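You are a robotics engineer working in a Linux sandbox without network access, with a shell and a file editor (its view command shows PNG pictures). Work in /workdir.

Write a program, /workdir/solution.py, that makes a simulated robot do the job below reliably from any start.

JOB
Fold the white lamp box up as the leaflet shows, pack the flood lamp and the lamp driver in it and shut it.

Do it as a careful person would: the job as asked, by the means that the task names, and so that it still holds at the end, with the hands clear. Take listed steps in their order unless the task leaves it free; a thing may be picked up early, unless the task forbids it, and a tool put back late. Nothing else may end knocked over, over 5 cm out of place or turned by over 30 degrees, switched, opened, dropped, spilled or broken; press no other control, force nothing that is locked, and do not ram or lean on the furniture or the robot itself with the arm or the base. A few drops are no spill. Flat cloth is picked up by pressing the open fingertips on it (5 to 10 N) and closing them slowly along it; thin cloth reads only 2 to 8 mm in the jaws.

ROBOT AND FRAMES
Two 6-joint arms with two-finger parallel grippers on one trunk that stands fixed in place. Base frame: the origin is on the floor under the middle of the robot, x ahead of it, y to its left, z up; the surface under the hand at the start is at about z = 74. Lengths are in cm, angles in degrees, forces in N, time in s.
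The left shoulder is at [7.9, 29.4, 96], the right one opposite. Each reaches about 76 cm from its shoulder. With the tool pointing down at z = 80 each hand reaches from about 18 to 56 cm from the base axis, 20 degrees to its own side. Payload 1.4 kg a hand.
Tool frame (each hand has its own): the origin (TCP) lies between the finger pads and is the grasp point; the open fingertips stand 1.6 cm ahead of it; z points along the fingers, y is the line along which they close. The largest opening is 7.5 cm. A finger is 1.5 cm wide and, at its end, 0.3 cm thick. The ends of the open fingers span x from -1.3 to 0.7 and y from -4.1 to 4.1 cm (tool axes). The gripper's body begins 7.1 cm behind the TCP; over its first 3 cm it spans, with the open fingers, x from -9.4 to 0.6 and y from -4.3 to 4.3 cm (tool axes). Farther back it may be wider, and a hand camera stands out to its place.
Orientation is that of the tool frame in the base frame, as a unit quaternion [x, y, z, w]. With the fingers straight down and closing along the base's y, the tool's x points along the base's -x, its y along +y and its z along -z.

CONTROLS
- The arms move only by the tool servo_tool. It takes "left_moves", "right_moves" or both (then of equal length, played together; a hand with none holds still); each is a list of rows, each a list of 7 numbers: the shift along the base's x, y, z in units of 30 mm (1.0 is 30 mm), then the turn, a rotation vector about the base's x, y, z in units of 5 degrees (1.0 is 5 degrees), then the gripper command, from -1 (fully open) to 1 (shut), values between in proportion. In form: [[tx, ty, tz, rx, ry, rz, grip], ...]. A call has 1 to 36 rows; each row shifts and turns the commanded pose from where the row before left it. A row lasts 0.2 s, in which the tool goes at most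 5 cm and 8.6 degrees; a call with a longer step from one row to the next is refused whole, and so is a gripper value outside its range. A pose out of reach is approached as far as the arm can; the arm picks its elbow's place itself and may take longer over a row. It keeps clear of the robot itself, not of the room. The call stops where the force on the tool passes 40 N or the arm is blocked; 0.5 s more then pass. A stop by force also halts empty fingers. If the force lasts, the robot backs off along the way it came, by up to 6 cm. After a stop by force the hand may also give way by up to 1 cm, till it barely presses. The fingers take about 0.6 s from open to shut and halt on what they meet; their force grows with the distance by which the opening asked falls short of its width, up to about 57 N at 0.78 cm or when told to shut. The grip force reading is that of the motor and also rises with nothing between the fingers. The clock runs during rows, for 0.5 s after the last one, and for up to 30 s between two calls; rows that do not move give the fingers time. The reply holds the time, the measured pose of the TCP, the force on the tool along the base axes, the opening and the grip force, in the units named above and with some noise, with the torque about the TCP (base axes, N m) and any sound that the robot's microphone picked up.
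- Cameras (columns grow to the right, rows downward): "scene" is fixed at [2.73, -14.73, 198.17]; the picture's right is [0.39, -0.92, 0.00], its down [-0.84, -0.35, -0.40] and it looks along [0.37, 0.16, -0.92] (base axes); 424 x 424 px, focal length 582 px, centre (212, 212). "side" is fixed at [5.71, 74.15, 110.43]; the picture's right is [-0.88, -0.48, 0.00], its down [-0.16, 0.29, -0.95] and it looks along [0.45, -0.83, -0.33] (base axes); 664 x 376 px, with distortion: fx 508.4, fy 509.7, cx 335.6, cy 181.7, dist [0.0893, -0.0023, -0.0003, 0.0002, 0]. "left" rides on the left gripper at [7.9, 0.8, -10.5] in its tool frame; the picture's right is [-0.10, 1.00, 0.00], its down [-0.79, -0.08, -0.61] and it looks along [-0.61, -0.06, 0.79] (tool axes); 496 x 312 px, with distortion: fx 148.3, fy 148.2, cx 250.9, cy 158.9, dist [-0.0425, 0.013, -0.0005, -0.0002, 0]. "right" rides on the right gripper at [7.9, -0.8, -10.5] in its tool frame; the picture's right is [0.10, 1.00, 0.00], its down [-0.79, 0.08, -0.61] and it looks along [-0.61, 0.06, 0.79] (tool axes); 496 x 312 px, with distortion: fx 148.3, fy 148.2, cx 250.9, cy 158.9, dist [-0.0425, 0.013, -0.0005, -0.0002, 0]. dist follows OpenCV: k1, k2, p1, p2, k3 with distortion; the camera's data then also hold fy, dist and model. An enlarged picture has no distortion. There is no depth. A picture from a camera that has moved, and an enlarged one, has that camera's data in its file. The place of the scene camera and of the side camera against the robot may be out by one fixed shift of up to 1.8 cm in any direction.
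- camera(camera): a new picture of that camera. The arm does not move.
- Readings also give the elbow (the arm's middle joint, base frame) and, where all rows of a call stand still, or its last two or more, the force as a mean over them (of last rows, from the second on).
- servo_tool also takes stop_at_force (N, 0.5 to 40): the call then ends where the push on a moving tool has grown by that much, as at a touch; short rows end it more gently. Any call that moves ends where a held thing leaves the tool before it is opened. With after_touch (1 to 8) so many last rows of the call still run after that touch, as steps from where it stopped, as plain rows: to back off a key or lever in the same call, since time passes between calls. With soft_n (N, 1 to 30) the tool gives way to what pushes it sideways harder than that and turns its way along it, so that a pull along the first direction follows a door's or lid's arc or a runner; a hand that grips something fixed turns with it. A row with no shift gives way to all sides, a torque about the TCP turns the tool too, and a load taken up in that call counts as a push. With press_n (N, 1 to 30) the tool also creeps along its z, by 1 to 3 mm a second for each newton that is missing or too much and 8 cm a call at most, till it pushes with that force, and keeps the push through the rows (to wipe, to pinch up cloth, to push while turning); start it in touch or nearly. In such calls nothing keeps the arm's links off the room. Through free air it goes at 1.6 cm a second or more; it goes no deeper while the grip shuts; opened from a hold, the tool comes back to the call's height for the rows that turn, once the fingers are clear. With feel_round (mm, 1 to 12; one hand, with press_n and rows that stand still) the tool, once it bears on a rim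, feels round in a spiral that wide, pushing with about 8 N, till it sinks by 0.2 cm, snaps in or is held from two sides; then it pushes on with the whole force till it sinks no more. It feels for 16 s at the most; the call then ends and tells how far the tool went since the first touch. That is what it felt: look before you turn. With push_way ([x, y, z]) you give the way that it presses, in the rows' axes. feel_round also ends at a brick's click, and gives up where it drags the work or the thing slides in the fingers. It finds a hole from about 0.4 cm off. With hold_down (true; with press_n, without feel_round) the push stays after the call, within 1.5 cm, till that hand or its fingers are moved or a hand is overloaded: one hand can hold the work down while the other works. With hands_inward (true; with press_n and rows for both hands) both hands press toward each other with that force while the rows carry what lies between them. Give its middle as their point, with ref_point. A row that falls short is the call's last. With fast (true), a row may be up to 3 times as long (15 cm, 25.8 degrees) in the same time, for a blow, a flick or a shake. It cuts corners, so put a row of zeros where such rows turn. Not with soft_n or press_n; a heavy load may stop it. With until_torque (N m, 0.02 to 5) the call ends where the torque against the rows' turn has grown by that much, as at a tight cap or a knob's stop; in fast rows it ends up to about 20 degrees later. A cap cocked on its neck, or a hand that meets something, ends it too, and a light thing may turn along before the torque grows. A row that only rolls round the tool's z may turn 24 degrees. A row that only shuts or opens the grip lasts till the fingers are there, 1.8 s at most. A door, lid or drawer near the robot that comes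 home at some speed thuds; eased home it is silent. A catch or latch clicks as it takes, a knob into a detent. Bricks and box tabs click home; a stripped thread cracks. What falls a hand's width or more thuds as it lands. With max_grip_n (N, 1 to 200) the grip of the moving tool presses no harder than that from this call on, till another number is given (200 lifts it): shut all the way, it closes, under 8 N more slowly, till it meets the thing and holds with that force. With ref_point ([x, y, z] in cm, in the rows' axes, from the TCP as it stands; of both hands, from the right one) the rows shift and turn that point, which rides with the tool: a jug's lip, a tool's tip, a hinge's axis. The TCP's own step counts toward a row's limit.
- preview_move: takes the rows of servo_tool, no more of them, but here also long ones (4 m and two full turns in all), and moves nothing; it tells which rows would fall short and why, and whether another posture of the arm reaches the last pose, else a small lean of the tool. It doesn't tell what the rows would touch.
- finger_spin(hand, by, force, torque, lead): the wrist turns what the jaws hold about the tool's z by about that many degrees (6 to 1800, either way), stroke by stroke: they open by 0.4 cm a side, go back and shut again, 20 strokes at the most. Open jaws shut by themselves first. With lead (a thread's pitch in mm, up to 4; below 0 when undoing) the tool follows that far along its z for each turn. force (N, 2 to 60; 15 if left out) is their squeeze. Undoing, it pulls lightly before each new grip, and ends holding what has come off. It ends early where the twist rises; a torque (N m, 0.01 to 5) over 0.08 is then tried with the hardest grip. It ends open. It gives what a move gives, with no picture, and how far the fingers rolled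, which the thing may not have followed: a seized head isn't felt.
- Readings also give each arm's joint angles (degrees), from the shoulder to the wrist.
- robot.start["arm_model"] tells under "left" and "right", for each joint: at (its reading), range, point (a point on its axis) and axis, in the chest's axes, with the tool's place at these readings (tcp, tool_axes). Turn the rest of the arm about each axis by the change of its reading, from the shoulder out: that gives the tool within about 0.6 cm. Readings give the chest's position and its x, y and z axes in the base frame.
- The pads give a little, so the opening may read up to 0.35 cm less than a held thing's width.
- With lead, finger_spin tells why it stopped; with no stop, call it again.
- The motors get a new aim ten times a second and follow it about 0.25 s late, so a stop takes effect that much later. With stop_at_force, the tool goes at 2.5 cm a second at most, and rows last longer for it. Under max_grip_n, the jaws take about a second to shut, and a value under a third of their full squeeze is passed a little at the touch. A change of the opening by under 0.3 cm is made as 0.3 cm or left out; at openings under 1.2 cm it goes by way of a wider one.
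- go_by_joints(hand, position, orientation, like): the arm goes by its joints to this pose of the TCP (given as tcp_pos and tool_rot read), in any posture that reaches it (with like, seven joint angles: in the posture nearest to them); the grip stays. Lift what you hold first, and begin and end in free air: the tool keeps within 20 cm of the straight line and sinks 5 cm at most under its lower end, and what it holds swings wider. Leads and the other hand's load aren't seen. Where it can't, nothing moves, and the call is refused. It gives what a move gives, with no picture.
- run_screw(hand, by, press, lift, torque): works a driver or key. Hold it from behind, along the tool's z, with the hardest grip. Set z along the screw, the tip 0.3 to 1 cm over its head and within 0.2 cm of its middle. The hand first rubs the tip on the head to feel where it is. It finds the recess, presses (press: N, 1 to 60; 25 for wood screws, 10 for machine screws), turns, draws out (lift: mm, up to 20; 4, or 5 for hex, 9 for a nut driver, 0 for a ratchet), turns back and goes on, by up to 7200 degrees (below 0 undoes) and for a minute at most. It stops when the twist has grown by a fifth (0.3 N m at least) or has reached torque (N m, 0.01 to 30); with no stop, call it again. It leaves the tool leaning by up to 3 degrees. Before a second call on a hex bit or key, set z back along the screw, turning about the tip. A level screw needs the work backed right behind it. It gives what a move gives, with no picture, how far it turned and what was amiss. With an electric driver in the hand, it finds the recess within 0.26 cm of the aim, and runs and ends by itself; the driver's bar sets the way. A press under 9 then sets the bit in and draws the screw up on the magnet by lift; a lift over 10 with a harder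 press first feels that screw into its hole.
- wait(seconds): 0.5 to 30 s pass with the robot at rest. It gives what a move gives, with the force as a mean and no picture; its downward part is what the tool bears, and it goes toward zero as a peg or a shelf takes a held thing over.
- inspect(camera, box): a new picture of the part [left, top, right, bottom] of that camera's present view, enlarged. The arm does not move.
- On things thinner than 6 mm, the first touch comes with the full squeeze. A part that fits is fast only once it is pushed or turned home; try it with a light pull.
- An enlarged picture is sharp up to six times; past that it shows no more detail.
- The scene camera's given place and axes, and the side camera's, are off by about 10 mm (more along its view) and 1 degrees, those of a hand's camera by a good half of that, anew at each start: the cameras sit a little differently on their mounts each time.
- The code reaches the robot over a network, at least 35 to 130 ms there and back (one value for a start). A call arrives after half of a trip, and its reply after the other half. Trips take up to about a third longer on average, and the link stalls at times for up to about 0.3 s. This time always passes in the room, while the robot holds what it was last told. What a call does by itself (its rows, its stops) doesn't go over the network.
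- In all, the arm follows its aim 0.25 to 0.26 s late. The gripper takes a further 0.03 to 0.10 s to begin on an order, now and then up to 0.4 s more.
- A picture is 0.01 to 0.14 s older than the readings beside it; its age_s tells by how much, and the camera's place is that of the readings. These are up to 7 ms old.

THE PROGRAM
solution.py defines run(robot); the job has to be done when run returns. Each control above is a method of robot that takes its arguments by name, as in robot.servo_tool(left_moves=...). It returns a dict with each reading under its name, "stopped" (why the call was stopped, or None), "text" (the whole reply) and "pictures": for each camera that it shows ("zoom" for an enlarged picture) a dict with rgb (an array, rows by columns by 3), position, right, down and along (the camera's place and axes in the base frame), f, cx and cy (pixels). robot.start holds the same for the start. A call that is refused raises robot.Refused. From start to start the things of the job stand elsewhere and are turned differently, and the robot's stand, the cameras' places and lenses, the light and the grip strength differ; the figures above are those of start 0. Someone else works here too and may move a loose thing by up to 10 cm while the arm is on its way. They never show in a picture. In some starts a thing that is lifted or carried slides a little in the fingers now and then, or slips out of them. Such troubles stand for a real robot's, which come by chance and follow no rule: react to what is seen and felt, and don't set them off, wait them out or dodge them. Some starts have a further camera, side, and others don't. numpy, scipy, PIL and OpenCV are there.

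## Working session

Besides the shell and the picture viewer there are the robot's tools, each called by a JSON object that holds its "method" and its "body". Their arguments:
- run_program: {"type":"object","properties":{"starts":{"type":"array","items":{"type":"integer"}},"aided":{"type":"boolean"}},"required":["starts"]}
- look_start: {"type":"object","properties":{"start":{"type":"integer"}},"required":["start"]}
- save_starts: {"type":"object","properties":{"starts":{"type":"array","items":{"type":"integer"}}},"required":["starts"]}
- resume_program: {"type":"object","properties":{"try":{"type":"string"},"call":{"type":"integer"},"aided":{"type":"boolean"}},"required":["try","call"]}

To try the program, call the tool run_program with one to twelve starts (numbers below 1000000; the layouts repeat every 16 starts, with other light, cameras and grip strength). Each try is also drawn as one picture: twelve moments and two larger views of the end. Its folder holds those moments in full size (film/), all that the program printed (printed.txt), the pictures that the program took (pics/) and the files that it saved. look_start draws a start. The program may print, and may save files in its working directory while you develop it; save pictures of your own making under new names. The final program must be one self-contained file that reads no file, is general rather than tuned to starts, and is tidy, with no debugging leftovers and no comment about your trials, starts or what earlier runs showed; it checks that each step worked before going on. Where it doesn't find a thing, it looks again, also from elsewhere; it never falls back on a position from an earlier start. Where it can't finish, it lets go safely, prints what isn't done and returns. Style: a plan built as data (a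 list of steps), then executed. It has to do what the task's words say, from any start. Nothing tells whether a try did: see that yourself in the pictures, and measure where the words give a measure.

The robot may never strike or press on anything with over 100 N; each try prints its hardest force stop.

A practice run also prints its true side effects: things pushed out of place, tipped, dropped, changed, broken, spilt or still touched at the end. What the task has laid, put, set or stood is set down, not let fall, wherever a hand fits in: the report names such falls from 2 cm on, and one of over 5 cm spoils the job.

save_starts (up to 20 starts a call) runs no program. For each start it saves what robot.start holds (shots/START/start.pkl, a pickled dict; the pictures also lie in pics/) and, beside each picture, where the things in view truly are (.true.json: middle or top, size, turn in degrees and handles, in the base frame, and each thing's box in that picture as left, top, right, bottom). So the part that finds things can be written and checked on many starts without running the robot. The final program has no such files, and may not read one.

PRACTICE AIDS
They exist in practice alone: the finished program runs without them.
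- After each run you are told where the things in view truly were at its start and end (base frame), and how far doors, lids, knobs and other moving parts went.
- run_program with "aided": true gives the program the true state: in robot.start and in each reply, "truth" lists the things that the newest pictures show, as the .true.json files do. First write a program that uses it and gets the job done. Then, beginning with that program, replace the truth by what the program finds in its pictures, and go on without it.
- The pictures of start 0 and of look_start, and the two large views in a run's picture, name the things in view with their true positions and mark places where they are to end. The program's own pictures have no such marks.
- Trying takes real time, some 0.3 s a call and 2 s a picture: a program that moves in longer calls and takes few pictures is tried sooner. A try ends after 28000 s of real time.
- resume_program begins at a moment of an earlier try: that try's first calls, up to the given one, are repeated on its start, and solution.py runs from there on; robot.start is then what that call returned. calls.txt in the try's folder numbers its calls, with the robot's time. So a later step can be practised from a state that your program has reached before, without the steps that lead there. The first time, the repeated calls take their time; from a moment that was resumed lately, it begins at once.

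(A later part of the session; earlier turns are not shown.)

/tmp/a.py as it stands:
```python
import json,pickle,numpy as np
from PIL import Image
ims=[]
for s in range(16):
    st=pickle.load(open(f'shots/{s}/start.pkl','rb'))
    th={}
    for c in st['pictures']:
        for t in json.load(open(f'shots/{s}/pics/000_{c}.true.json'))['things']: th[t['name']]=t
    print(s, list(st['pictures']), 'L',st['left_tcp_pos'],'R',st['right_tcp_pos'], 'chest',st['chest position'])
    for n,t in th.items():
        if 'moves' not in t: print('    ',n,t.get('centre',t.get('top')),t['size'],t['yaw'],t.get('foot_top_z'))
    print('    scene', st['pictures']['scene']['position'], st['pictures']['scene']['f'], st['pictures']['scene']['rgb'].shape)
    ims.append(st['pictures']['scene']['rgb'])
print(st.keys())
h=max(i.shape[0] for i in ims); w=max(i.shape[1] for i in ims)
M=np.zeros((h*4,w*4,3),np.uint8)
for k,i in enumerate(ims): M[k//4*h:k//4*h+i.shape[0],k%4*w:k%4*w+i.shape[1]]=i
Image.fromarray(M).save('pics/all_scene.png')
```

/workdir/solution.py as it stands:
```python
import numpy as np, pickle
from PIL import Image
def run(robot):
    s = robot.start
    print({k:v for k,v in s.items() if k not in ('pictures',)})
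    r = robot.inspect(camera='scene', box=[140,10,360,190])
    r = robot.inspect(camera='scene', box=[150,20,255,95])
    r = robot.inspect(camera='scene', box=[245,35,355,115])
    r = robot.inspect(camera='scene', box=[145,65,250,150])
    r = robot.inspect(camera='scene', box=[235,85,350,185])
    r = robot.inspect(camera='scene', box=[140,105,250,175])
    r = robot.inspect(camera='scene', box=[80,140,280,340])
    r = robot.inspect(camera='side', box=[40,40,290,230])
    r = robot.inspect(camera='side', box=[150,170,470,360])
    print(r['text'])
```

```bash
cd /workdir; sed -i "s/t\['size'\],t\['yaw'\]/t.get('size'),t.get('yaw')/" /tmp/a.py; python3 /tmp/a.py; pip list 2>/dev/null; which gcc g++ cc
```

```text
0 ['scene', 'right', 'left', 'side'] L [33.54, 21.08, 94.99] R [31.13, -11.32, 95.12] chest [-0.01, -0.01, 95.99]
     white lamp box [44.1, 5.0, 74.1] [17.1, 10.2, 0.2] -27.0 [74.0, 74.2]
     flood lamp [42.2, 34.8, 75.2] [5.6, 5.0, 2.4] 115.0 [74.0, 76.4]
     white lamp box inside [44.3, 5.4, 74.2] [13.2, 7.6] -27.0 None
     lamp driver [49.5, -24.1, 74.9] [7.0, 3.2, 1.8] 42.0 [74.0, 75.8]
    scene [  2.73 -14.73 198.17] 582.5 (424, 424, 3)
1 ['scene', 'right', 'left', 'side'] L [35.9, 47.14, 95.42] R [33.7, -25.18, 101.25] chest [0.01, -0.0, 96.0]
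     white lamp box [42.6, -12.1, 74.1] [17.1, 10.2, 0.2] -43.0 [74.0, 74.2]
     flood lamp [54.2, 28.6, 75.2] [5.6, 5.0, 2.4] 172.0 [74.0, 76.4]
     white lamp box inside [42.9, -11.8, 74.2] [13.2, 7.6] -43.0 None
     lamp driver [54.9, -35.1, 74.9] [7.0, 3.2, 1.8] -62.0 [74.0, 75.8]
     red lead [37.9, 66.9, 74.3] None None None
     red plug [47.2, 69.3, 74.6] [1.3, 1.3, 4.6] -90.0 [74.0, 75.3]
    scene [ 18.01   9.77 178.4 ] 347.6 (424, 424, 3)
2 ['scene', 'right', 'left', 'side'] L [29.92, 15.09, 101.83] R [35.79, -16.24, 95.08] chest [0.0, -0.02, 95.99]
     white lamp box [36.3, -2.1, 74.1] [17.1, 10.2, 0.2] -51.0 [74.0, 74.2]
     flood lamp [41.8, 35.8, 75.2] [5.6, 5.0, 2.4] 142.0 [74.0, 76.4]
     white lamp box inside [36.6, -1.8, 74.2] [13.2, 7.6] -51.0 None
     lamp driver [49.4, -25.0, 74.9] [7.0, 3.2, 1.8] -168.0 [74.0, 75.8]
    scene [ 23.08  -3.92 172.47] 336.5 (424, 424, 3)
3 ['scene', 'right', 'left', 'side'] L [30.98, 11.5, 95.11] R [35.28, -17.31, 95.07] chest [-0.0, 0.01, 96.01]
     white lamp box [31.5, 3.3, 74.1] [17.1, 10.2, 0.2] -66.0 [74.0, 74.2]
     flood lamp [40.8, 31.5, 75.2] [5.6, 5.0, 2.4] 168.0 [74.0, 76.4]
     white lamp box inside [31.8, 3.5, 74.2] [13.2, 7.6] -66.0 None
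     lamp driver [44.3, -39.6, 74.9] [7.0, 3.2, 1.8] -80.0 [74.0, 75.8]
    scene [ 17.13 -22.63 173.66] 385.9 (424, 424, 3)
4 ['scene', 'right', 'left', 'side'] L [26.72, 4.34, 99.02] R [29.29, -15.9, 101.24] chest [-0.01, 0.02, 96.01]
     white lamp box [48.8, -4.7, 74.1] [17.1, 10.2, 0.2] 88.0 [74.0, 74.2]
     flood lamp [42.3, 21.8, 75.2] [5.6, 5.0, 2.4] -126.0 [74.0, 76.4]
     white lamp box inside [48.4, -4.7, 74.2] [13.2, 7.6] 88.0 None
     lamp driver [29.7, -39.1, 74.9] [7.0, 3.2, 1.8] -69.0 [74.0, 75.8]
    scene [ 64.65   3.83 168.3 ] 415.0 (424, 424, 3)
5 ['scene', 'right', 'left', 'side'] L [30.28, 38.68, 94.77] R [31.4, -23.78, 94.99] chest [-0.0, -0.01, 95.97]
     white lamp box [37.8, -17.8, 74.1] [17.1, 10.2, 0.2] -47.0 [74.0, 74.2]
     flood lamp [41.4, 29.4, 75.2] [5.6, 5.0, 2.4] 81.0 [74.0, 76.4]
     white lamp box inside [38.1, -17.5, 74.2] [13.2, 7.6] -47.0 None
     lamp driver [54.8, -50.3, 74.9] [7.0, 3.2, 1.8] -106.0 [74.0, 75.8]
     red lead [32.9, 56.9, 74.3] None None None
     red plug [42.2, 54.6, 74.6] [1.3, 1.3, 4.6] -90.0 [74.0, 75.3]
    scene [ 22.38  -6.16 183.  ] 339.3 (424, 424, 3)
6 ['scene', 'right', 'left', 'side'] L [28.78, 42.09, 97.77] R [22.96, -50.09, 94.85] chest [0.0, 0.01, 96.0]
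     white lamp box [36.3, -8.8, 74.1] [17.1, 10.2, 0.2] -78.0 [74.0, 74.2]
     flood lamp [45.5, 28.2, 75.2] [5.6, 5.0, 2.4] -37.0 [74.0, 76.4]
     white lamp box inside [36.7, -8.8, 74.2] [13.2, 7.6] -78.0 None
     lamp driver [42.7, -39.7, 74.9] [7.0, 3.2, 1.8] -148.0 [74.0, 75.8]
     red plug [37.2, 59.3, 74.6] [1.3, 1.3, 4.6] -90.0 [74.0, 75.3]
     red lead [27.9, 56.9, 74.3] None None None
    scene [ 12.17  16.81 175.34] 401.2 (424, 424, 3)
7 ['scene', 'right', 'left', 'side'] L [34.81, 18.67, 95.0] R [26.98, -4.16, 94.98] chest [-0.01, -0.0, 96.01]
     white lamp box [43.9, 7.1, 74.1] [17.1, 10.2, 0.2] 126.0 [74.0, 74.2]
     flood lamp [33.9, 31.2, 75.2] [5.6, 5.0, 2.4] -24.0 [74.0, 76.4]
     white lamp box inside [43.6, 6.9, 74.2] [13.2, 7.6] 126.0 None
     lamp driver [35.1, -21.2, 74.9] [7.0, 3.2, 1.8] -27.0 [74.0, 75.8]
    scene [ 25.27 -20.   171.72] 472.4 (424, 424, 3)
8 ['scene', 'right', 'left', 'side'] L [30.37, 38.44, 94.86] R [31.59, -27.83, 102.51] chest [0.01, 0.0, 95.99]
     white lamp box [33.7, -17.4, 74.1] [17.1, 10.2, 0.2] 57.0 [74.0, 74.2]
     flood lamp [47.3, 19.3, 75.2] [5.6, 5.0, 2.4] -116.0 [74.0, 76.4]
     white lamp box inside [33.3, -17.2, 74.2] [13.2, 7.6] 57.0 None
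     lamp driver [44.1, -36.4, 74.9] [7.0, 3.2, 1.8] 110.0 [74.0, 75.8]
     red plug [37.2, 54.3, 74.6] [1.3, 1.3, 4.6] -90.0 [74.0, 75.3]
     red lead [27.9, 51.9, 74.3] None None None
    scene [ 14.78  13.13 174.02] 444.9 (424, 424, 3)
9 ['scene', 'right', 'left', 'side'] L [27.0, 4.64, 99.8] R [37.84, -23.99, 95.03] chest [0.01, -0.02, 96.01]
     white lamp box [35.3, -16.3, 74.1] [17.1, 10.2, 0.2] -21.0 [74.0, 74.2]
     flood lamp [30.5, 33.3, 75.2] [5.6, 5.0, 2.4] 168.0 [74.0, 76.4]
     white lamp box inside [35.4, -15.9, 74.2] [13.2, 7.6] -21.0 None
     lamp driver [45.9, -33.2, 74.9] [7.0, 3.2, 1.8] 118.0 [74.0, 75.8]
    scene [ 62.96  -3.61 175.1 ] 403.9 (424, 424, 3)
10 ['scene', 'right', 'left', 'side'] L [31.5, 10.34, 95.14] R [29.05, -16.28, 102.38] chest [0.01, -0.0, 96.01]
     white lamp box [24.9, -7.2, 74.1] [17.1, 10.2, 0.2] -111.0 [74.0, 74.2]
     flood lamp [37.7, 33.8, 75.2] [5.6, 5.0, 2.4] 85.0 [74.0, 76.4]
     white lamp box inside [25.3, -7.3, 74.2] [13.2, 7.6] -111.0 None
     lamp driver [44.5, -26.8, 74.9] [7.0, 3.2, 1.8] 81.0 [74.0, 75.8]
    scene [ 17.55   0.41 178.32] 342.0 (424, 424, 3)
11 ['scene', 'right', 'left', 'side'] L [31.86, 27.71, 95.03] R [32.26, -7.62, 95.14] chest [-0.0, -0.0, 96.02]
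     white lamp box [35.3, 7.7, 74.1] [17.1, 10.2, 0.2] -58.0 [74.0, 74.2]
     flood lamp [22.6, 35.9, 75.2] [5.6, 5.0, 2.4] 154.0 [74.0, 76.4]
     white lamp box inside [35.6, 7.9, 74.2] [13.2, 7.6] -58.0 None
     lamp driver [29.8, -20.9, 74.9] [7.0, 3.2, 1.8] -42.0 [74.0, 75.8]
    scene [ 16.96  -1.54 177.88] 327.4 (424, 424, 3)
12 ['scene', 'right', 'left', 'side'] L [27.09, 2.72, 95.24] R [33.12, -21.27, 95.02] chest [-0.01, 0.0, 95.99]
     white lamp box [27.2, -3.7, 74.1] [17.1, 10.2, 0.2] -135.0 [74.0, 74.2]
     flood lamp [20.9, 25.4, 75.2] [5.6, 5.0, 2.4] -16.0 [74.0, 76.4]
     white lamp box inside [27.5, -4.0, 74.2] [13.2, 7.6] -135.0 None
     lamp driver [24.5, -43.1, 74.9] [7.0, 3.2, 1.8] 148.0 [74.0, 75.8]
    scene [ 11.17  60.72 146.76] 410.8 (424, 424, 3)
13 ['scene', 'right', 'left', 'side'] L [27.27, 1.29, 95.28] R [31.1, -24.3, 97.72] chest [0.01, -0.0, 96.0]
     white lamp box [43.1, -17.1, 74.1] [17.1, 10.2, 0.2] -166.0 [74.0, 74.2]
     flood lamp [36.1, 21.7, 75.2] [5.6, 5.0, 2.4] 57.0 [74.0, 76.4]
     white lamp box inside [43.2, -17.5, 74.2] [13.2, 7.6] -166.0 None
     lamp driver [56.2, -45.1, 74.9] [7.0, 3.2, 1.8] -107.0 [74.0, 75.8]
    scene [ 28.    -8.49 178.57] 406.1 (424, 424, 3)
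14 ['scene', 'right', 'left', 'side'] L [26.71, 45.4, 97.01] R [33.65, -20.4, 94.92] chest [-0.0, 0.0, 96.01]
     white lamp box [36.7, -0.6, 74.1] [17.1, 10.2, 0.2] -124.0 [74.0, 74.2]
     flood lamp [47.8, 21.9, 75.2] [5.6, 5.0, 2.4] 70.0 [74.0, 76.4]
     white lamp box inside [37.0, -0.8, 74.2] [13.2, 7.6] -124.0 None
     lamp driver [35.5, -28.2, 74.9] [7.0, 3.2, 1.8] 165.0 [74.0, 75.8]
     red lead [32.9, 66.9, 74.3] None None None
     red plug [42.2, 64.6, 74.6] [1.3, 1.3, 4.6] -90.0 [74.0, 75.3]
    scene [ 13.96  31.21 171.19] 463.4 (424, 424, 3)
15 ['scene', 'right', 'left', 'side'] L [25.91, 8.44, 100.42] R [31.5, -53.39, 95.14] chest [-0.01, 0.0, 96.02]
     white lamp box [36.9, -1.8, 74.1] [17.1, 10.2, 0.2] -116.0 [74.0, 74.2]
     flood lamp [42.6, 28.4, 75.2] [5.6, 5.0, 2.4] -130.0 [74.0, 76.4]
     white lamp box inside [37.3, -1.9, 74.2] [13.2, 7.6] -116.0 None
     lamp driver [55.9, -32.1, 74.9] [7.0, 3.2, 1.8] -120.0 [74.0, 75.8]
    scene [ 14.29 -35.9  171.86] 388.1 (424, 424, 3)
dict_keys(['stopped', 'text', 'clock', 'left_tcp_pos', 'left_tool_rot', 'left_wrist_force', 'left_ft_torque', 'left_finger_gap', 'left_finger_force', 'left_joint angles', 'left_elbow', 'right_tcp_pos', 'right_tool_rot', 'right_wrist_force', 'right_ft_torque', 'right_finger_gap', 'right_finger_force', 'right_joint angles', 'right_elbow', 'chest position', 'chest axes', 'pictures', 'arm_model'])which: no gcc in (/usr/local/sbin:/usr/local/bin:/usr/sbin:/usr/bin:/sbin:/bin)
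which: no g++ in (/usr/local/sbin:/usr/local/bin:/usr/sbin:/usr/bin:/sbin:/bin)
which: no cc in (/usr/local/sbin:/usr/local/bin:/usr/sbin:/usr/bin:/sbin:/bin)
```

View /workdir/pics/all_scene.png

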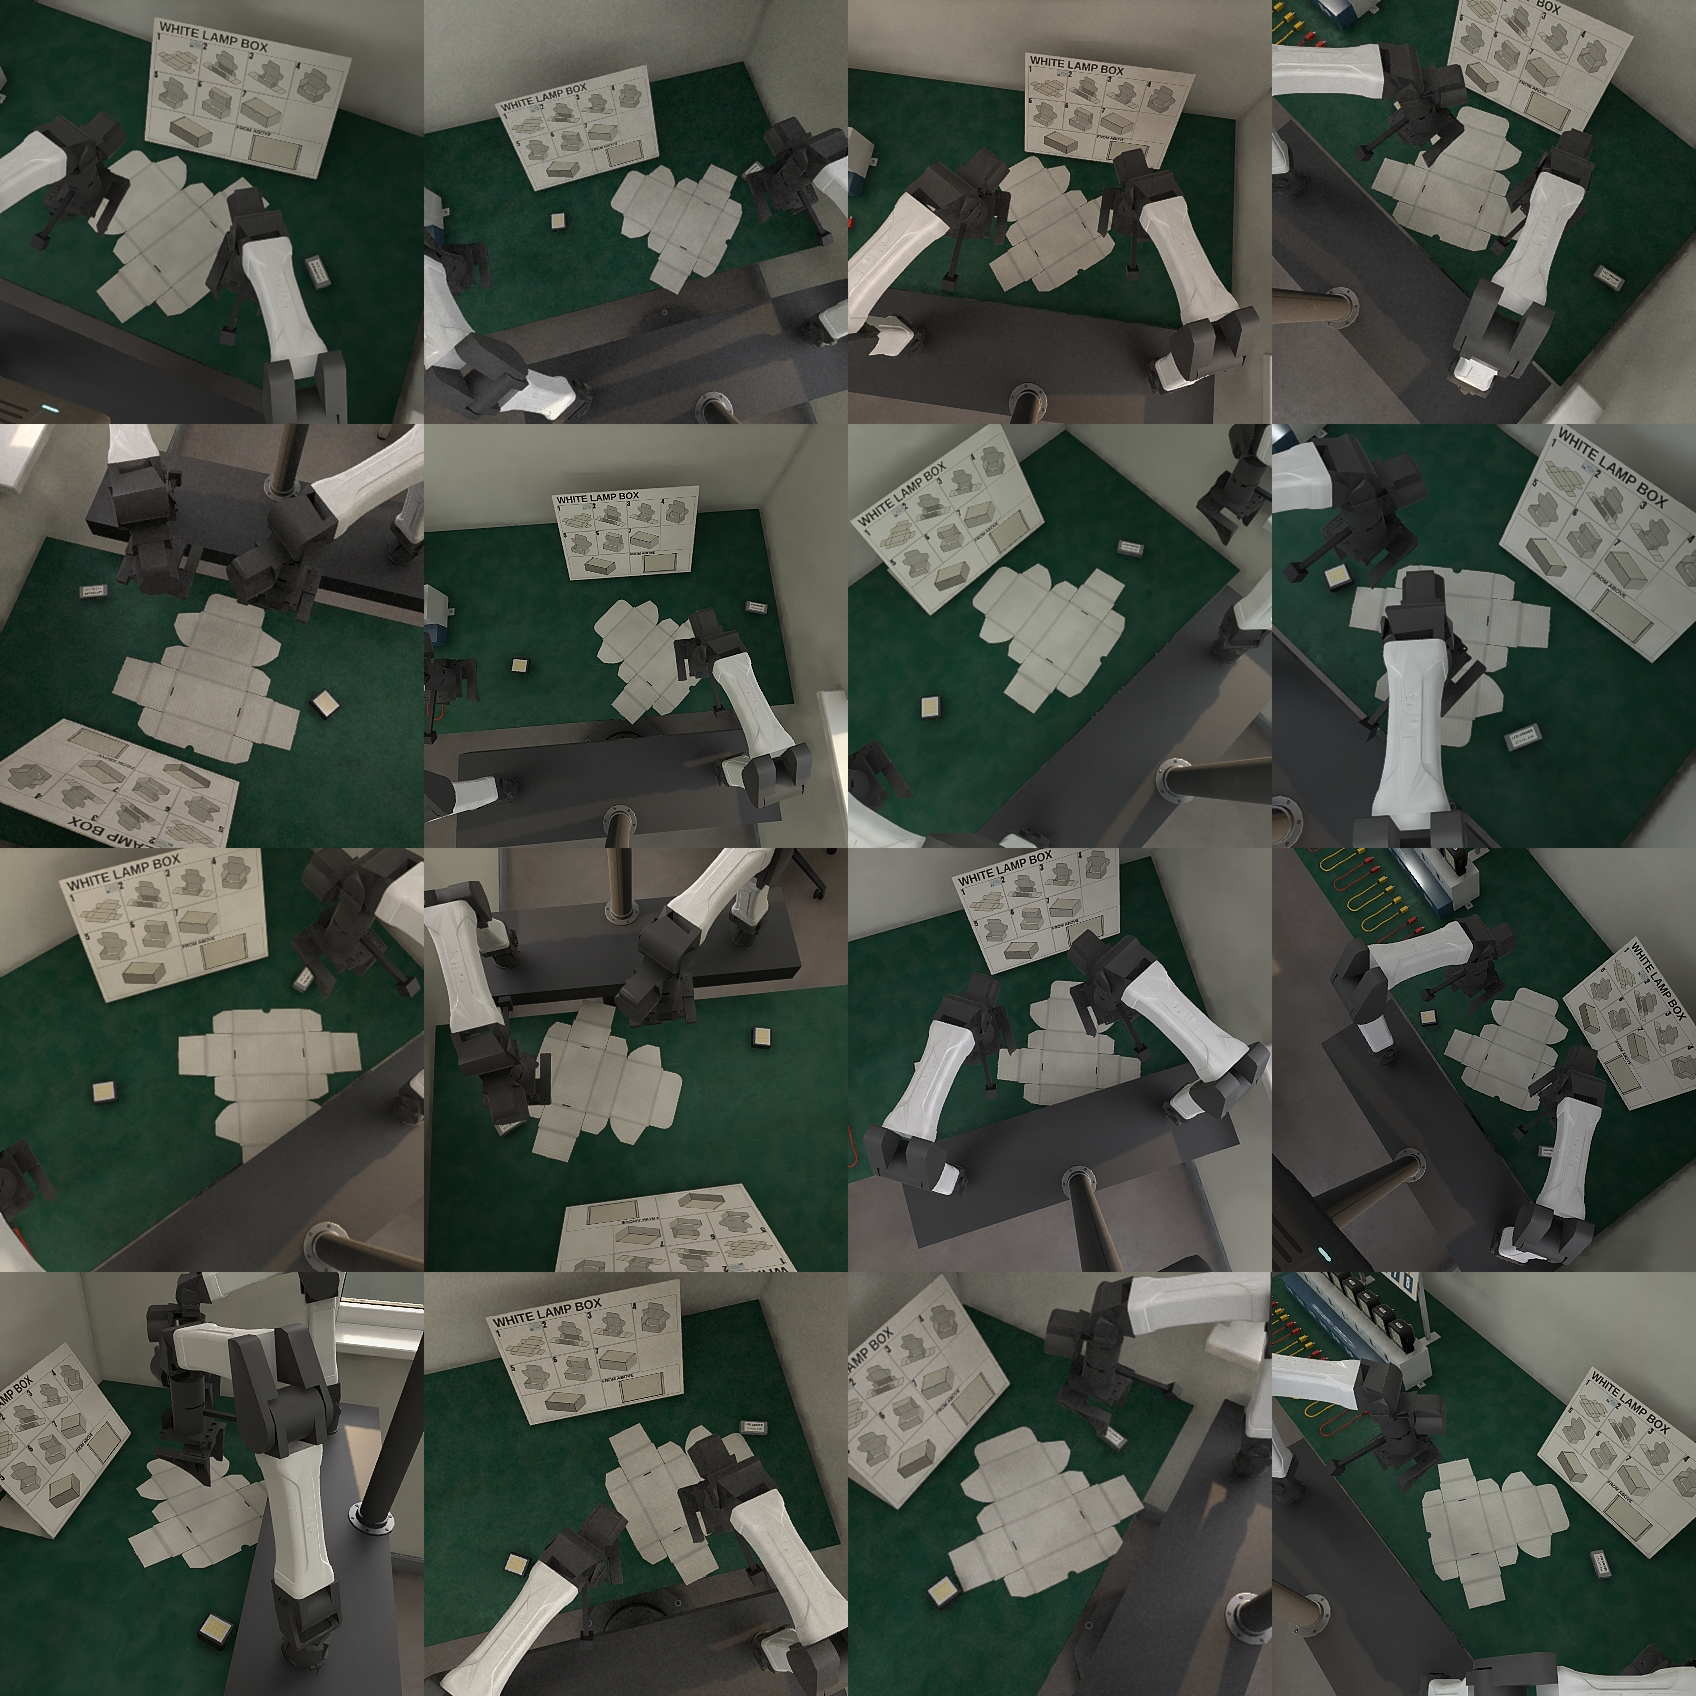

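```bash
mkdir -p /workdir/dev; cd /workdir; cat > dev/top.py <<'EOF'
import json,pickle,numpy as np,cv2
from PIL import Image
def project(p,P):
    d=np.asarray(P,float)-p['position']
    z=d@p['along']; x=d@p['right']/z; y=d@p['down']/z
    if 'dist' in p and p['dist'] is not None:
        k1,k2,p1,p2,k3=p['dist']; r2=x*x+y*y; g=1+k1*r2+k2*r2*r2+k3*r2**3
        x,y=x*g+2*p1*x*y+p2*(r2+2*x*x), y*g+p1*(r2+2*y*y)+2*p2*x*y
    return np.stack([p['cx']+p['f']*x,p['cy']+p.get('fy',p['f'])*y],-1)
if __name__=='__main__':
    S=3.2
    xs=np.arange(90,0,-1/S); ys=np.arange(65,-65,-1/S)
    X,Y=np.meshgrid(xs,ys,indexing='ij'); P=np.stack([X,Y,X*0+74.1],-1)
    ims=[]
    for s in range(16):
        st=pickle.load(open(f'shots/{s}/start.pkl','rb'))
        p=st['pictures']['scene']; uv=project(p,P).astype(np.float32)
        im=cv2.remap(p['rgb'],uv[...,0],uv[...,1],cv2.INTER_LINEAR)
        im=np.clip(im*1.4,0,255).astype(np.uint8)
        for x in range(10,90,10):
            for y in range(-60,61,10):
                cv2.circle(im,(int((65-y)*S),int((90-x)*S)),1,(255,255,0) if y and x!=40 else (255,0,0),-1)
        cv2.putText(im,str(s),(5,20),0,0.7,(255,255,0),2)
        ims.append(im)
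    Image.fromarray(np.vstack([np.hstack(ims[i*4:i*4+4]) for i in range(4)])).save('pics/all_top.png')
EOF
python3 dev/top.py
cat > /tmp/g.py <<'EOF'
import json,pickle,numpy as np,collections
acc=collections.defaultdict(list)
for s in range(16):
    th={}
    for c in ['scene','left','right','side']:
        for t in json.load(open(f'shots/{s}/pics/000_{c}.true.json'))['things']: th[t['name']]=t
    b=th['white lamp box']; c=np.array(b['centre']); 
    # refine yaw
    d=np.array(th['white lamp box lid']['pivot'])-np.array(th['white lamp box front wall']['pivot']); a=np.arctan2(d[1],d[0])-np.pi/2
    R=np.array([[np.cos(a),-np.sin(a),0],[np.sin(a),np.cos(a),0],[0,0,1]])
    for n,t in th.items():
        if 'moves' in t:
            acc[n].append(np.r_[(np.array(t['pivot'])-c)@R,(np.array(t['centre'])-c)@R,np.array(t['axis'])@R,(np.array(t.get('handles',[t['centre']])[0])-c)@R])
np.set_printoptions(precision=2,suppress=True,linewidth=200)
for n,v in sorted(acc.items()): print(f'{n[15:]:18s}',len(v),np.mean(v,0))
EOF
python3 /tmp/g.py; python3 -c "
import numpy,scipy,cv2,PIL;print(numpy.__version__,scipy.__version__,cv2.__version__,PIL.__version__)
import importlib
for m in ['matplotlib','mujoco','torch','numba','sklearn','skimage']:
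    try: importlib.import_module(m); print(m,'yes')
    except Exception as e: print(m,'no')
"
```

```text
2.3.5 1.16.1 4.12.0 12.3.0
matplotlib no
mujoco yes
torch no
numba no
sklearn no
skimage noTraceback (most recent call last):
  File "/tmp/g.py", line 9, in <module>
    d=np.array(th['white lamp box lid']['pivot'])-np.array(th['white lamp box front wall']['pivot']); a=np.arctan2(d[1],d[0])-np.pi/2
               ~~^^^^^^^^^^^^^^^^^^^^^^
KeyError: 'white lamp box lid'
```

View /workdir/pics/all_top.png

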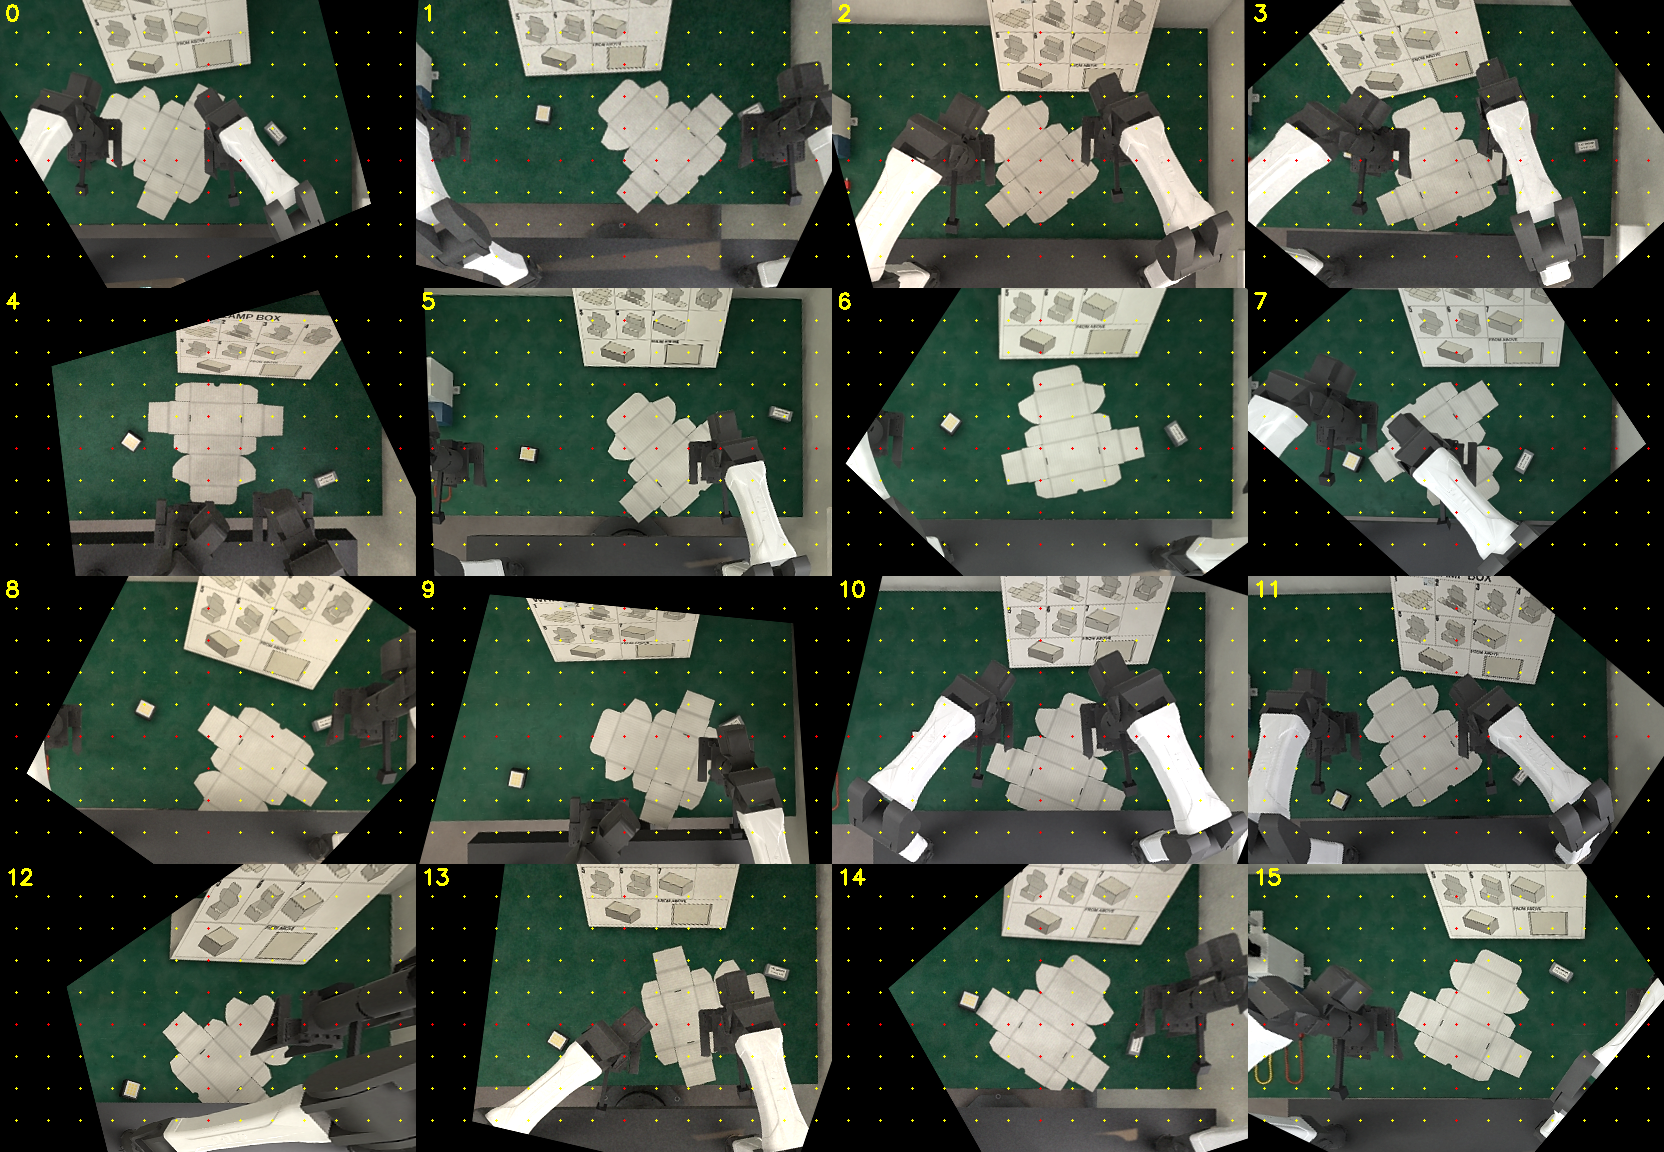

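```bash
cd /workdir; cat > /tmp/g.py <<'EOF'
import json,pickle,numpy as np,collections
acc=collections.defaultdict(list)
for s in range(16):
    th={}
    for c in ['scene','left','right','side']:
        for t in json.load(open(f'shots/{s}/pics/000_{c}.true.json'))['things']: th[t['name']]=t
    b=th['white lamp box']; c=np.array(b['centre']); 
    a=np.radians(b['yaw'])
    R=np.array([[np.cos(a),-np.sin(a),0],[np.sin(a),np.cos(a),0],[0,0,1]])
    for n,t in th.items():
        if 'moves' in t:
            acc[n].append(np.r_[(np.array(t['pivot'])-c)@R,(np.array(t['centre'])-c)@R,np.array(t['axis'])@R,(np.array(t.get('handles',[t['centre']])[0])-c)@R])
np.set_printoptions(precision=2,suppress=True,linewidth=200)
for n,v in sorted(acc.items()): print(f'{n[15:]:18s}',len(v),np.mean(v,0))
st=pickle.load(open('shots/0/start.pkl','rb')); print(st['text']); print({k:v for k,v in st['pictures']['left'].items() if k!='rgb'})
EOF
python3 /tmp/g.py; python3 -c "import mujoco; print(mujoco.__version__)"
```

```text
back wall          14 [-0.02  5.09  0.    0.    8.22  0.    1.   -0.    0.    0.    8.22  0.  ]
front wall         15 [-0.01 -5.1   0.   -0.01 -8.17  0.   -1.    0.    0.   -0.01 -8.17  0.  ]
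left back ear      13 [ -8.33   8.26   0.   -10.58   8.04   0.     0.     1.     0.   -12.25   7.66   0.  ]
left front ear     12 [ -8.35  -8.24   0.   -10.6   -8.02   0.    -0.     1.     0.   -12.25  -7.63   0.  ]
left inner wall    10 [-15.25  -0.01   0.   -18.3    0.01   0.    -0.     1.     0.   -20.61  -0.     0.  ]
left lid wing      8 [ -7.73  16.21   0.   -10.04  16.37   0.     0.     1.     0.   -12.33  17.34   0.  ]
left outer wall    12 [ -8.59   0.03   0.   -11.7    0.02   0.     0.     1.     0.   -11.7    0.02   0.  ]
left wall top      12 [-14.77   0.02   0.   -15.02   0.01   0.    -0.     1.     0.   -15.02   0.01   0.  ]
lid                7 [-0.03 11.3   0.   -0.02 16.29  0.    1.   -0.    0.   -0.02 16.29  0.  ]
right back ear     12 [ 8.35  8.23  0.   10.6   8.01  0.   -0.   -1.    0.   12.25  7.63  0.  ]
right front ear    14 [ 8.33 -8.25  0.   10.58 -8.03  0.   -0.   -1.    0.   12.24 -7.67  0.  ]
right inner wall   10 [15.26 -0.03  0.   18.29 -0.03  0.   -0.   -1.    0.   20.57 -0.03  0.  ]
right lid wing     6 [ 7.79 16.18  0.   10.06 16.34  0.   -0.   -1.    0.   12.36 17.33  0.  ]
right outer wall   14 [ 8.58 -0.02  0.   11.69 -0.02  0.   -0.   -1.    0.   11.69 -0.02  0.  ]
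right wall top     13 [14.76 -0.04  0.   15.03 -0.05  0.   -0.   -1.    0.   15.03 -0.05  0.  ]
tuck flap          6 [-0.01 21.23  0.   -0.01 24.04  0.    1.   -0.    0.   -0.02 26.05  0.  ]
clock: 0.0
left_tcp_pos: [33.54, 21.08, 94.99]
left_tool_rot: [0.004, 1.0, 0.004, 0.002]
left_wrist_force: [0.0, -0.6, 0.7]
left_ft_torque: [0.03, -0.05, 0.02]
left_finger_gap: 7.5
left_finger_force: 0.1
left_joint angles: [15.9, 13.3, 0.0, 96.5, 70.2, 90.5, 15.4]
left_elbow: [13.8, 27.81, 121.7]
right_tcp_pos: [31.13, -11.32, 95.12]
right_tool_rot: [-0.005, 1.0, 0.004, -0.002]
right_wrist_force: [1.3, 0.4, 0.3]
right_ft_torque: [-0.02, -0.01, 0.0]
right_finger_gap: 7.5
right_finger_force: 0.0
right_joint angles: [32.1, 17.2, 0.0, 91.3, 71.4, 89.4, 31.5]
right_elbow: [14.3, -24.8, 121.2]
chest position: [-0.01, -0.01, 95.99]
chest axes: [[1.0, 0.0, 0.0], [0.0, 1.0, 0.0], [0.0, 0.0, 1.0]]
{'position': array([ 25.47,  21.81, 105.46]), 'right': array([0.11, 0.99, 0.01]), 'down': array([ 0.78, -0.09,  0.61]), 'along': array([ 0.61, -0.06, -0.79]), 'f': 148.3, 'cx': 250.9, 'cy': 158.9, 'fy': 148.2, 'dist': array([-0.04,  0.01, -0.  , -0.  ,  0.  ]), 'model': 'radial', 'age_s': 0.048}
3.10.0
```

```bash
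cd /workdir; cat > dev/base.py <<'EOF'
import numpy as np, cv2, pickle
from scipy.spatial.transform import Rotation as Rot
np.set_printoptions(precision=2, suppress=True, linewidth=200)
def A(*v): return np.array(v, float)
def rz(a): return Rot.from_euler('z', a, degrees=True).as_matrix()
def ry(a): return Rot.from_euler('y', a, degrees=True).as_matrix()
def rx(a): return Rot.from_euler('x', a, degrees=True).as_matrix()
DOWN = np.diag([-1., 1., -1.])
def pose(r, h): return np.array(r[h + '_tcp_pos'], float), Rot.from_quat(r[h + '_tool_rot']).as_matrix()
def show(r, tag=''):
    s = f"{tag} t={r['clock']} "
    for h in ('left', 'right'):
        p, R = pose(r, h)
        s += f"| {h[0]} {p} rv{Rot.from_matrix(R @ DOWN.T).as_rotvec(degrees=True)} F{np.array(r[h+'_wrist_force'])} g{r[h+'_finger_gap']},{r[h+'_finger_force']} "
    print(s, r['stopped'] or '')
def rows(p0, R0, p1, R1, g, step=3.0, turn=7.0):
    d = p1 - p0; w = Rot.from_matrix(R1 @ R0.T).as_rotvec(degrees=True)
    n = int(max(1, np.ceil(np.linalg.norm(d) / step), np.ceil(np.linalg.norm(w) / turn)))
    return [[*map(float, d / n / 3), *map(float, w / n / 5), float(g)]] * n
def truth(r):
    return {t['name'].replace('white lamp box ', '').replace('white lamp ', ''): t for t in r.get('truth', [])}
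EOF
cat > dev/e1.py <<'EOF'
def run(robot):
    r = robot.start
    def go(h, p, R, g=-1):
        nonlocal r
        p0, R0 = pose(r, h)
        r = robot.servo_tool(**{h + '_moves': rows(p0, R0, A(*p), R, g)})
        show(r, 'go ' + h + str(p)); print('   J', r[h + '_joint angles'], list(r['pictures']))
    go('right', (30, -30, 95), DOWN)
    print(r['text'])
    for i in range(3):
        r = robot.servo_tool(right_moves=[[0,0,0,0,0,0,-1]]*2); show(r, 'zero')
    for i in range(4):
        r = robot.servo_tool(right_moves=[[0.1,0,0,0,0,0,-1]]); show(r, '+3mm x')
    for i in range(4):
        r = robot.servo_tool(right_moves=[[0,0,-0.1,0,0,0,-1]]); show(r, '-3mm z')
    for i in range(4):
        r = robot.servo_tool(right_moves=[[0,0,0.1,0,0,0,-1]]); show(r, '+3mm z')
    def side():
        from numpy import array
        p, R = pose(r, 'left'); c = robot.start['pictures']['side']
        d = p - 7 * R[:, 2] - c['position']; z = d @ c['along']
        u = c['cx'] + c['f'] * (d @ c['right']) / z; v = c['cy'] + c['f'] * (d @ c['down']) / z
        w = c['f'] * 22 / z; hh = w * 376 / 664
        robot.inspect(camera='side', box=[int(u - w), int(max(0, v - hh)), int(u + w), int(v + hh)])
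    go('left', (30, 32, 86), rz(28) @ DOWN); side()
    go('left', (30, 32, 86), rz(28) @ DOWN, 1); side()
    robot.inspect(camera='left', box=[170, 100, 330, 200])
    go('left', (30, 32, 86), rz(-62) @ DOWN, 1); side()
    go('left', (30, 32, 86), rz(-62) @ DOWN, -1); side()
    go('left', (30, 32, 86), rz(-15) @ DOWN, -1); side()
    print(robot.preview_move(left_moves=[[0,-12,0,0,0,0,0]])['text'])
    r = robot.inspect(camera='scene', box=[95, 150, 185, 240]); r = robot.inspect(camera='scene', box=[95, 235, 185, 325])
    r = robot.inspect(camera='scene', box=[165, 150, 255, 240]); r = robot.inspect(camera='scene', box=[165, 235, 255, 325])
    print({k: v for k, v in r['pictures']['zoom'].items() if k != 'rgb'}, r.keys())
EOF
cat dev/base.py dev/e1.py > solution.py
```

```text
(no output)
```

{"method": "run_program", "body": {"starts": [0]}}

```text
start 0: the program ran to its end; ended at 24 s after 32 calls; force stops 0; side effects: none; picture: runs/003_start0/film.png
truly, at the start (base frame, cm): white lamp box middle [44.1, 5.0, 74.1], turned -27.0 degrees; flood lamp middle [42.2, 34.8, 75.2], turned 115.0 degrees; white lamp box inside top [44.3, 5.4, 74.2], turned -27.0 degrees; lamp driver middle [49.5, -24.1, 74.9], turned 42.0 degrees; white lamp box left back ear middle [38.3, 16.9, 74.1], turned to 0.0 degrees (shut 90.0, open 0.0); white lamp box left lid wing middle [42.5, 24.2, 74.1], turned to 0.0 degrees (shut 90.0, open 0.0); white lamp box left inner wall middle [27.8, 13.2, 74.1], turned to -0.0 degrees (shut 90.0, open 0.0); white lamp box left wall top middle [30.7, 11.8, 74.1], turned to -0.0 degrees (shut 90.0, open 0.0); white lamp box left outer wall middle [33.7, 10.3, 74.1], turned to -0.0 degrees (shut 90.0, open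 0.0); white lamp box front wall middle [40.4, -2.3, 74.1], turned to 0.0 degrees (shut 90.0, open 0.0); white lamp box left front ear middle [31.1, 2.6, 74.1], turned to -0.0 degrees (shut 90.0, open 0.0); white lamp box back wall middle [47.8, 12.4, 74.1], turned to -0.0 degrees (shut 90.0, open 0.0); white lamp box lid middle [51.4, 19.6, 74.1], turned to -0.0 degrees (shut 90.0, open 0.0); white lamp box right front ear middle [50.0, -6.9, 74.1], turned to -0.0 degrees (shut 90.0, open 0.0); white lamp box tuck flap middle [54.9, 26.5, 74.1], turned to -0.0 degrees (shut 90.0, open 0.0); white lamp box right outer wall middle [54.6, -0.2, 74.1], turned to -0.0 degrees (shut 90.0, open 0.0)
truly, at the end (base frame, cm): white lamp box middle [44.1, 5.0, 74.1], turned -27.0 degrees; flood lamp middle [42.2, 34.8, 75.2], turned 115.0 degrees; white lamp box inside top [44.3, 5.4, 74.2], turned -27.0 degrees; lamp driver middle [49.5, -24.1, 74.9], turned 42.0 degrees; white lamp box left lid wing middle [42.5, 24.2, 74.1], turned to 0.0 degrees (shut 90.0, open 0.0); white lamp box left back ear middle [38.3, 16.9, 74.1], turned to 0.0 degrees (shut 90.0, open 0.0); white lamp box left inner wall middle [27.8, 13.2, 74.1], turned to -0.0 degrees (shut 90.0, open 0.0); white lamp box left wall top middle [30.7, 11.8, 74.1], turned to -0.0 degrees (shut 90.0, open 0.0); white lamp box left outer wall middle [33.7, 10.3, 74.1], turned to -0.0 degrees (shut 90.0, open 0.0); white lamp box lid middle [51.4, 19.6, 74.1], turned to -0.0 degrees (shut 90.0, open 0.0); white lamp box tuck flap middle [54.9, 26.5, 74.1], turned to -0.0 degrees (shut 90.0, open 0.0); white lamp box back wall middle [47.8, 12.4, 74.1], turned to -0.0 degrees (shut 90.0, open 0.0); white lamp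 box left front ear middle [31.1, 2.6, 74.1], turned to -0.0 degrees (shut 90.0, open 0.0); white lamp box front wall middle [40.4, -2.3, 74.1], turned to 0.0 degrees (shut 90.0, open 0.0); white lamp box right front ear middle [50.0, -6.9, 74.1], turned to -0.0 degrees (shut 90.0, open 0.0); white lamp box right lid wing middle [60.5, 15.1, 74.1], turned to 0.0 degrees (shut 90.0, open 0.0)
truly, parts that move: white lamp box left back ear turns from 90 (shut) to 0 (open) degrees: 0 at the start, 0 to 0 on the way, 0 at the end; white lamp box left lid wing turns from 90 (shut) to 0 (open) degrees: 0 at the start, 0 to 0 on the way, 0 at the end; white lamp box left inner wall turns from 90 (shut) to 0 (open) degrees: -0 at the start, -0 to -0 on the way, -0 at the end; white lamp box left wall top turns from 90 (shut) to 0 (open) degrees: -0 at the start, -0 to -0 on the way, -0 at the end; white lamp box left outer wall turns from 90 (shut) to 0 (open) degrees: -0 at the start, -0 to -0 on the way, -0 at the end; white lamp box front wall turns from 90 (shut) to 0 (open) degrees: 0 at the start, 0 to 0 on the way, 0 at the end; white lamp box left front ear turns from 90 (shut) to 0 (open) degrees: -0 at the start, -0 to -0 on the way, -0 at the end; white lamp box back wall turns from 90 (shut) to 0 (open) degrees: -0 at the start, -0 to -0 on the way, -0 at the end
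.11 -0.23] F[-1.2  0.9  0.3] g7.5,0.0  
-3mm z t=10.3 | l [33.55 21.1  94.99] rv[ 0.46 -0.23 -0.46] F[-0.8 -0.9 -0.8] g7.5,0.0 | r [ 31.26 -29.95  94.69] rv[ 0.   -0.8  -0.23] F[0.1 0.  1.1] g7.5,0.0  
-3mm z t=11.1 | l [33.55 21.1  94.99] rv[ 0.46 -0.23 -0.46] F[0.4 0.6 0.2] g7.5,0.1 | r [ 31.29 -29.95  94.41] rv[ 0.   -0.8  -0.23] F[-0.3  0.9  0.9] g7.5,0.1  
+3mm z t=11.9 | l [33.55 21.1  94.99] rv[ 0.46 -0.23 -0.46] F[0.  0.2 0.6] g7.5,0.0 | r [ 31.32 -29.94  94.4 ] rv[ 0.   -0.92 -0.23] F[ 0.1 -0.2 -0.2] g7.5,0.1  
+3mm z t=12.7 | l [33.55 21.1  94.99] rv[ 0.46 -0.23 -0.46] F[-0.1  0.3  0.4] g7.5,0.1 | r [ 31.27 -29.97  94.42] rv[ 0.   -0.8  -0.23] F[-0.7 -0.3  0. ] g7.5,0.1  
+3mm z t=13.4 | l [33.55 21.1  94.99] rv[ 0.46 -0.23 -0.46] F[-0.3 -0.2 -0.3] g7.5,0.1 | r [ 31.01 -29.94  94.48] rv[ 0.   -0.11 -0.11] F[-1.1 -0.6 -0.5] g7.5,0.0  
+3mm z t=14.2 | l [33.55 21.1  94.99] rv[ 0.46 -0.23 -0.46] F[-0.3 -0.3  0.9] g7.5,0.1 | r [ 30.99 -29.95  94.8 ] rv[ 0.    0.   -0.11] F[-1.2  0.7 -0.8] g7.5,0.0  
go left(30, 32, 86) t=15.8 | l [29.4  31.98 86.03] rv[ 1.04  1.85 27.07] F[1.4 0.3 0.1] g7.5,0.1 | r [ 30.95 -29.95  94.82] rv[ 0.    0.11 -0.11] F[-1.1 -0.5  0.2] g7.5,0.0  
   J [-7.8, 9.3, 0.0, 123.2, 49.4, 90.8, 19.3] []
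go left(30, 32, 86) t=17.1 | l [30.39 31.98 85.77] rv[-0.35 -0.81 28.02] F[ 1.4 -0.4 -0.2] g0.0,44.1 | r [ 30.96 -29.95  94.83] rv[ 0.    0.11 -0.11] F[-1.1  0.5  0.1] g7.5,0.0  
   J [-8.3, 9.1, 0.0, 123.7, 46.4, 89.7, 19.7] []
go left(30, 32, 86) t=20.5 | l [30.58 32.15 86.03] rv[ -0.96  -0.24 -58.82] F[ 1.7  0.4 -0.9] g0.0,43.9 | r [ 30.99 -29.95  94.85] rv[ 0.    0.11 -0.11] F[-0.9  0.2 -2.4] g7.5,0.0  
   J [2.9, 6.3, 0.0, 126.2, 47.7, 89.1, -55.9] []
go left(30, 32, 86) t=21.8 | l [29.87 31.78 86.04] rv[ -0.85   0.   -63.5 ] F[1.3 0.6 0.4] g7.48,0.1 | r [ 31.01 -29.97  94.85] rv[ 0.    0.   -0.11] F[-2.2  0.1 -1.2] g7.5,0.0  
   J [4.3, 4.3, 0.0, 128.4, 47.6, 89.3, -59.2] []
go left(30, 32, 86) t=23.9 | l [29.59 31.93 86.08] rv[ -0.23  -0.12 -17.95] F[-1.  -0.1  0. ] g7.48,0.0 | r [ 31.03 -29.97  94.86] rv[ 0.    0.   -0.11] F[-0.9  0.  -1.2] g7.5,0.0  
   J [-1.3, 7.9, 0.0, 124.4, 47.7, 89.8, -19.2] []
every row is in reach
{'position': array([  2.73, -14.73, 198.17]), 'right': array([ 0.39, -0.92,  0.  ]), 'down': array([-0.84, -0.35, -0.4 ]), 'along': array([ 0.37,  0.16, -0.92]), 'f': 2744.1, 'cx': 221.4, 'cy': -108.4, 'age_s': 0.05} dict_keys(['stopped', 'text', '4.71 times; it has an f, cx and cy of its own', 'pictures'])
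```

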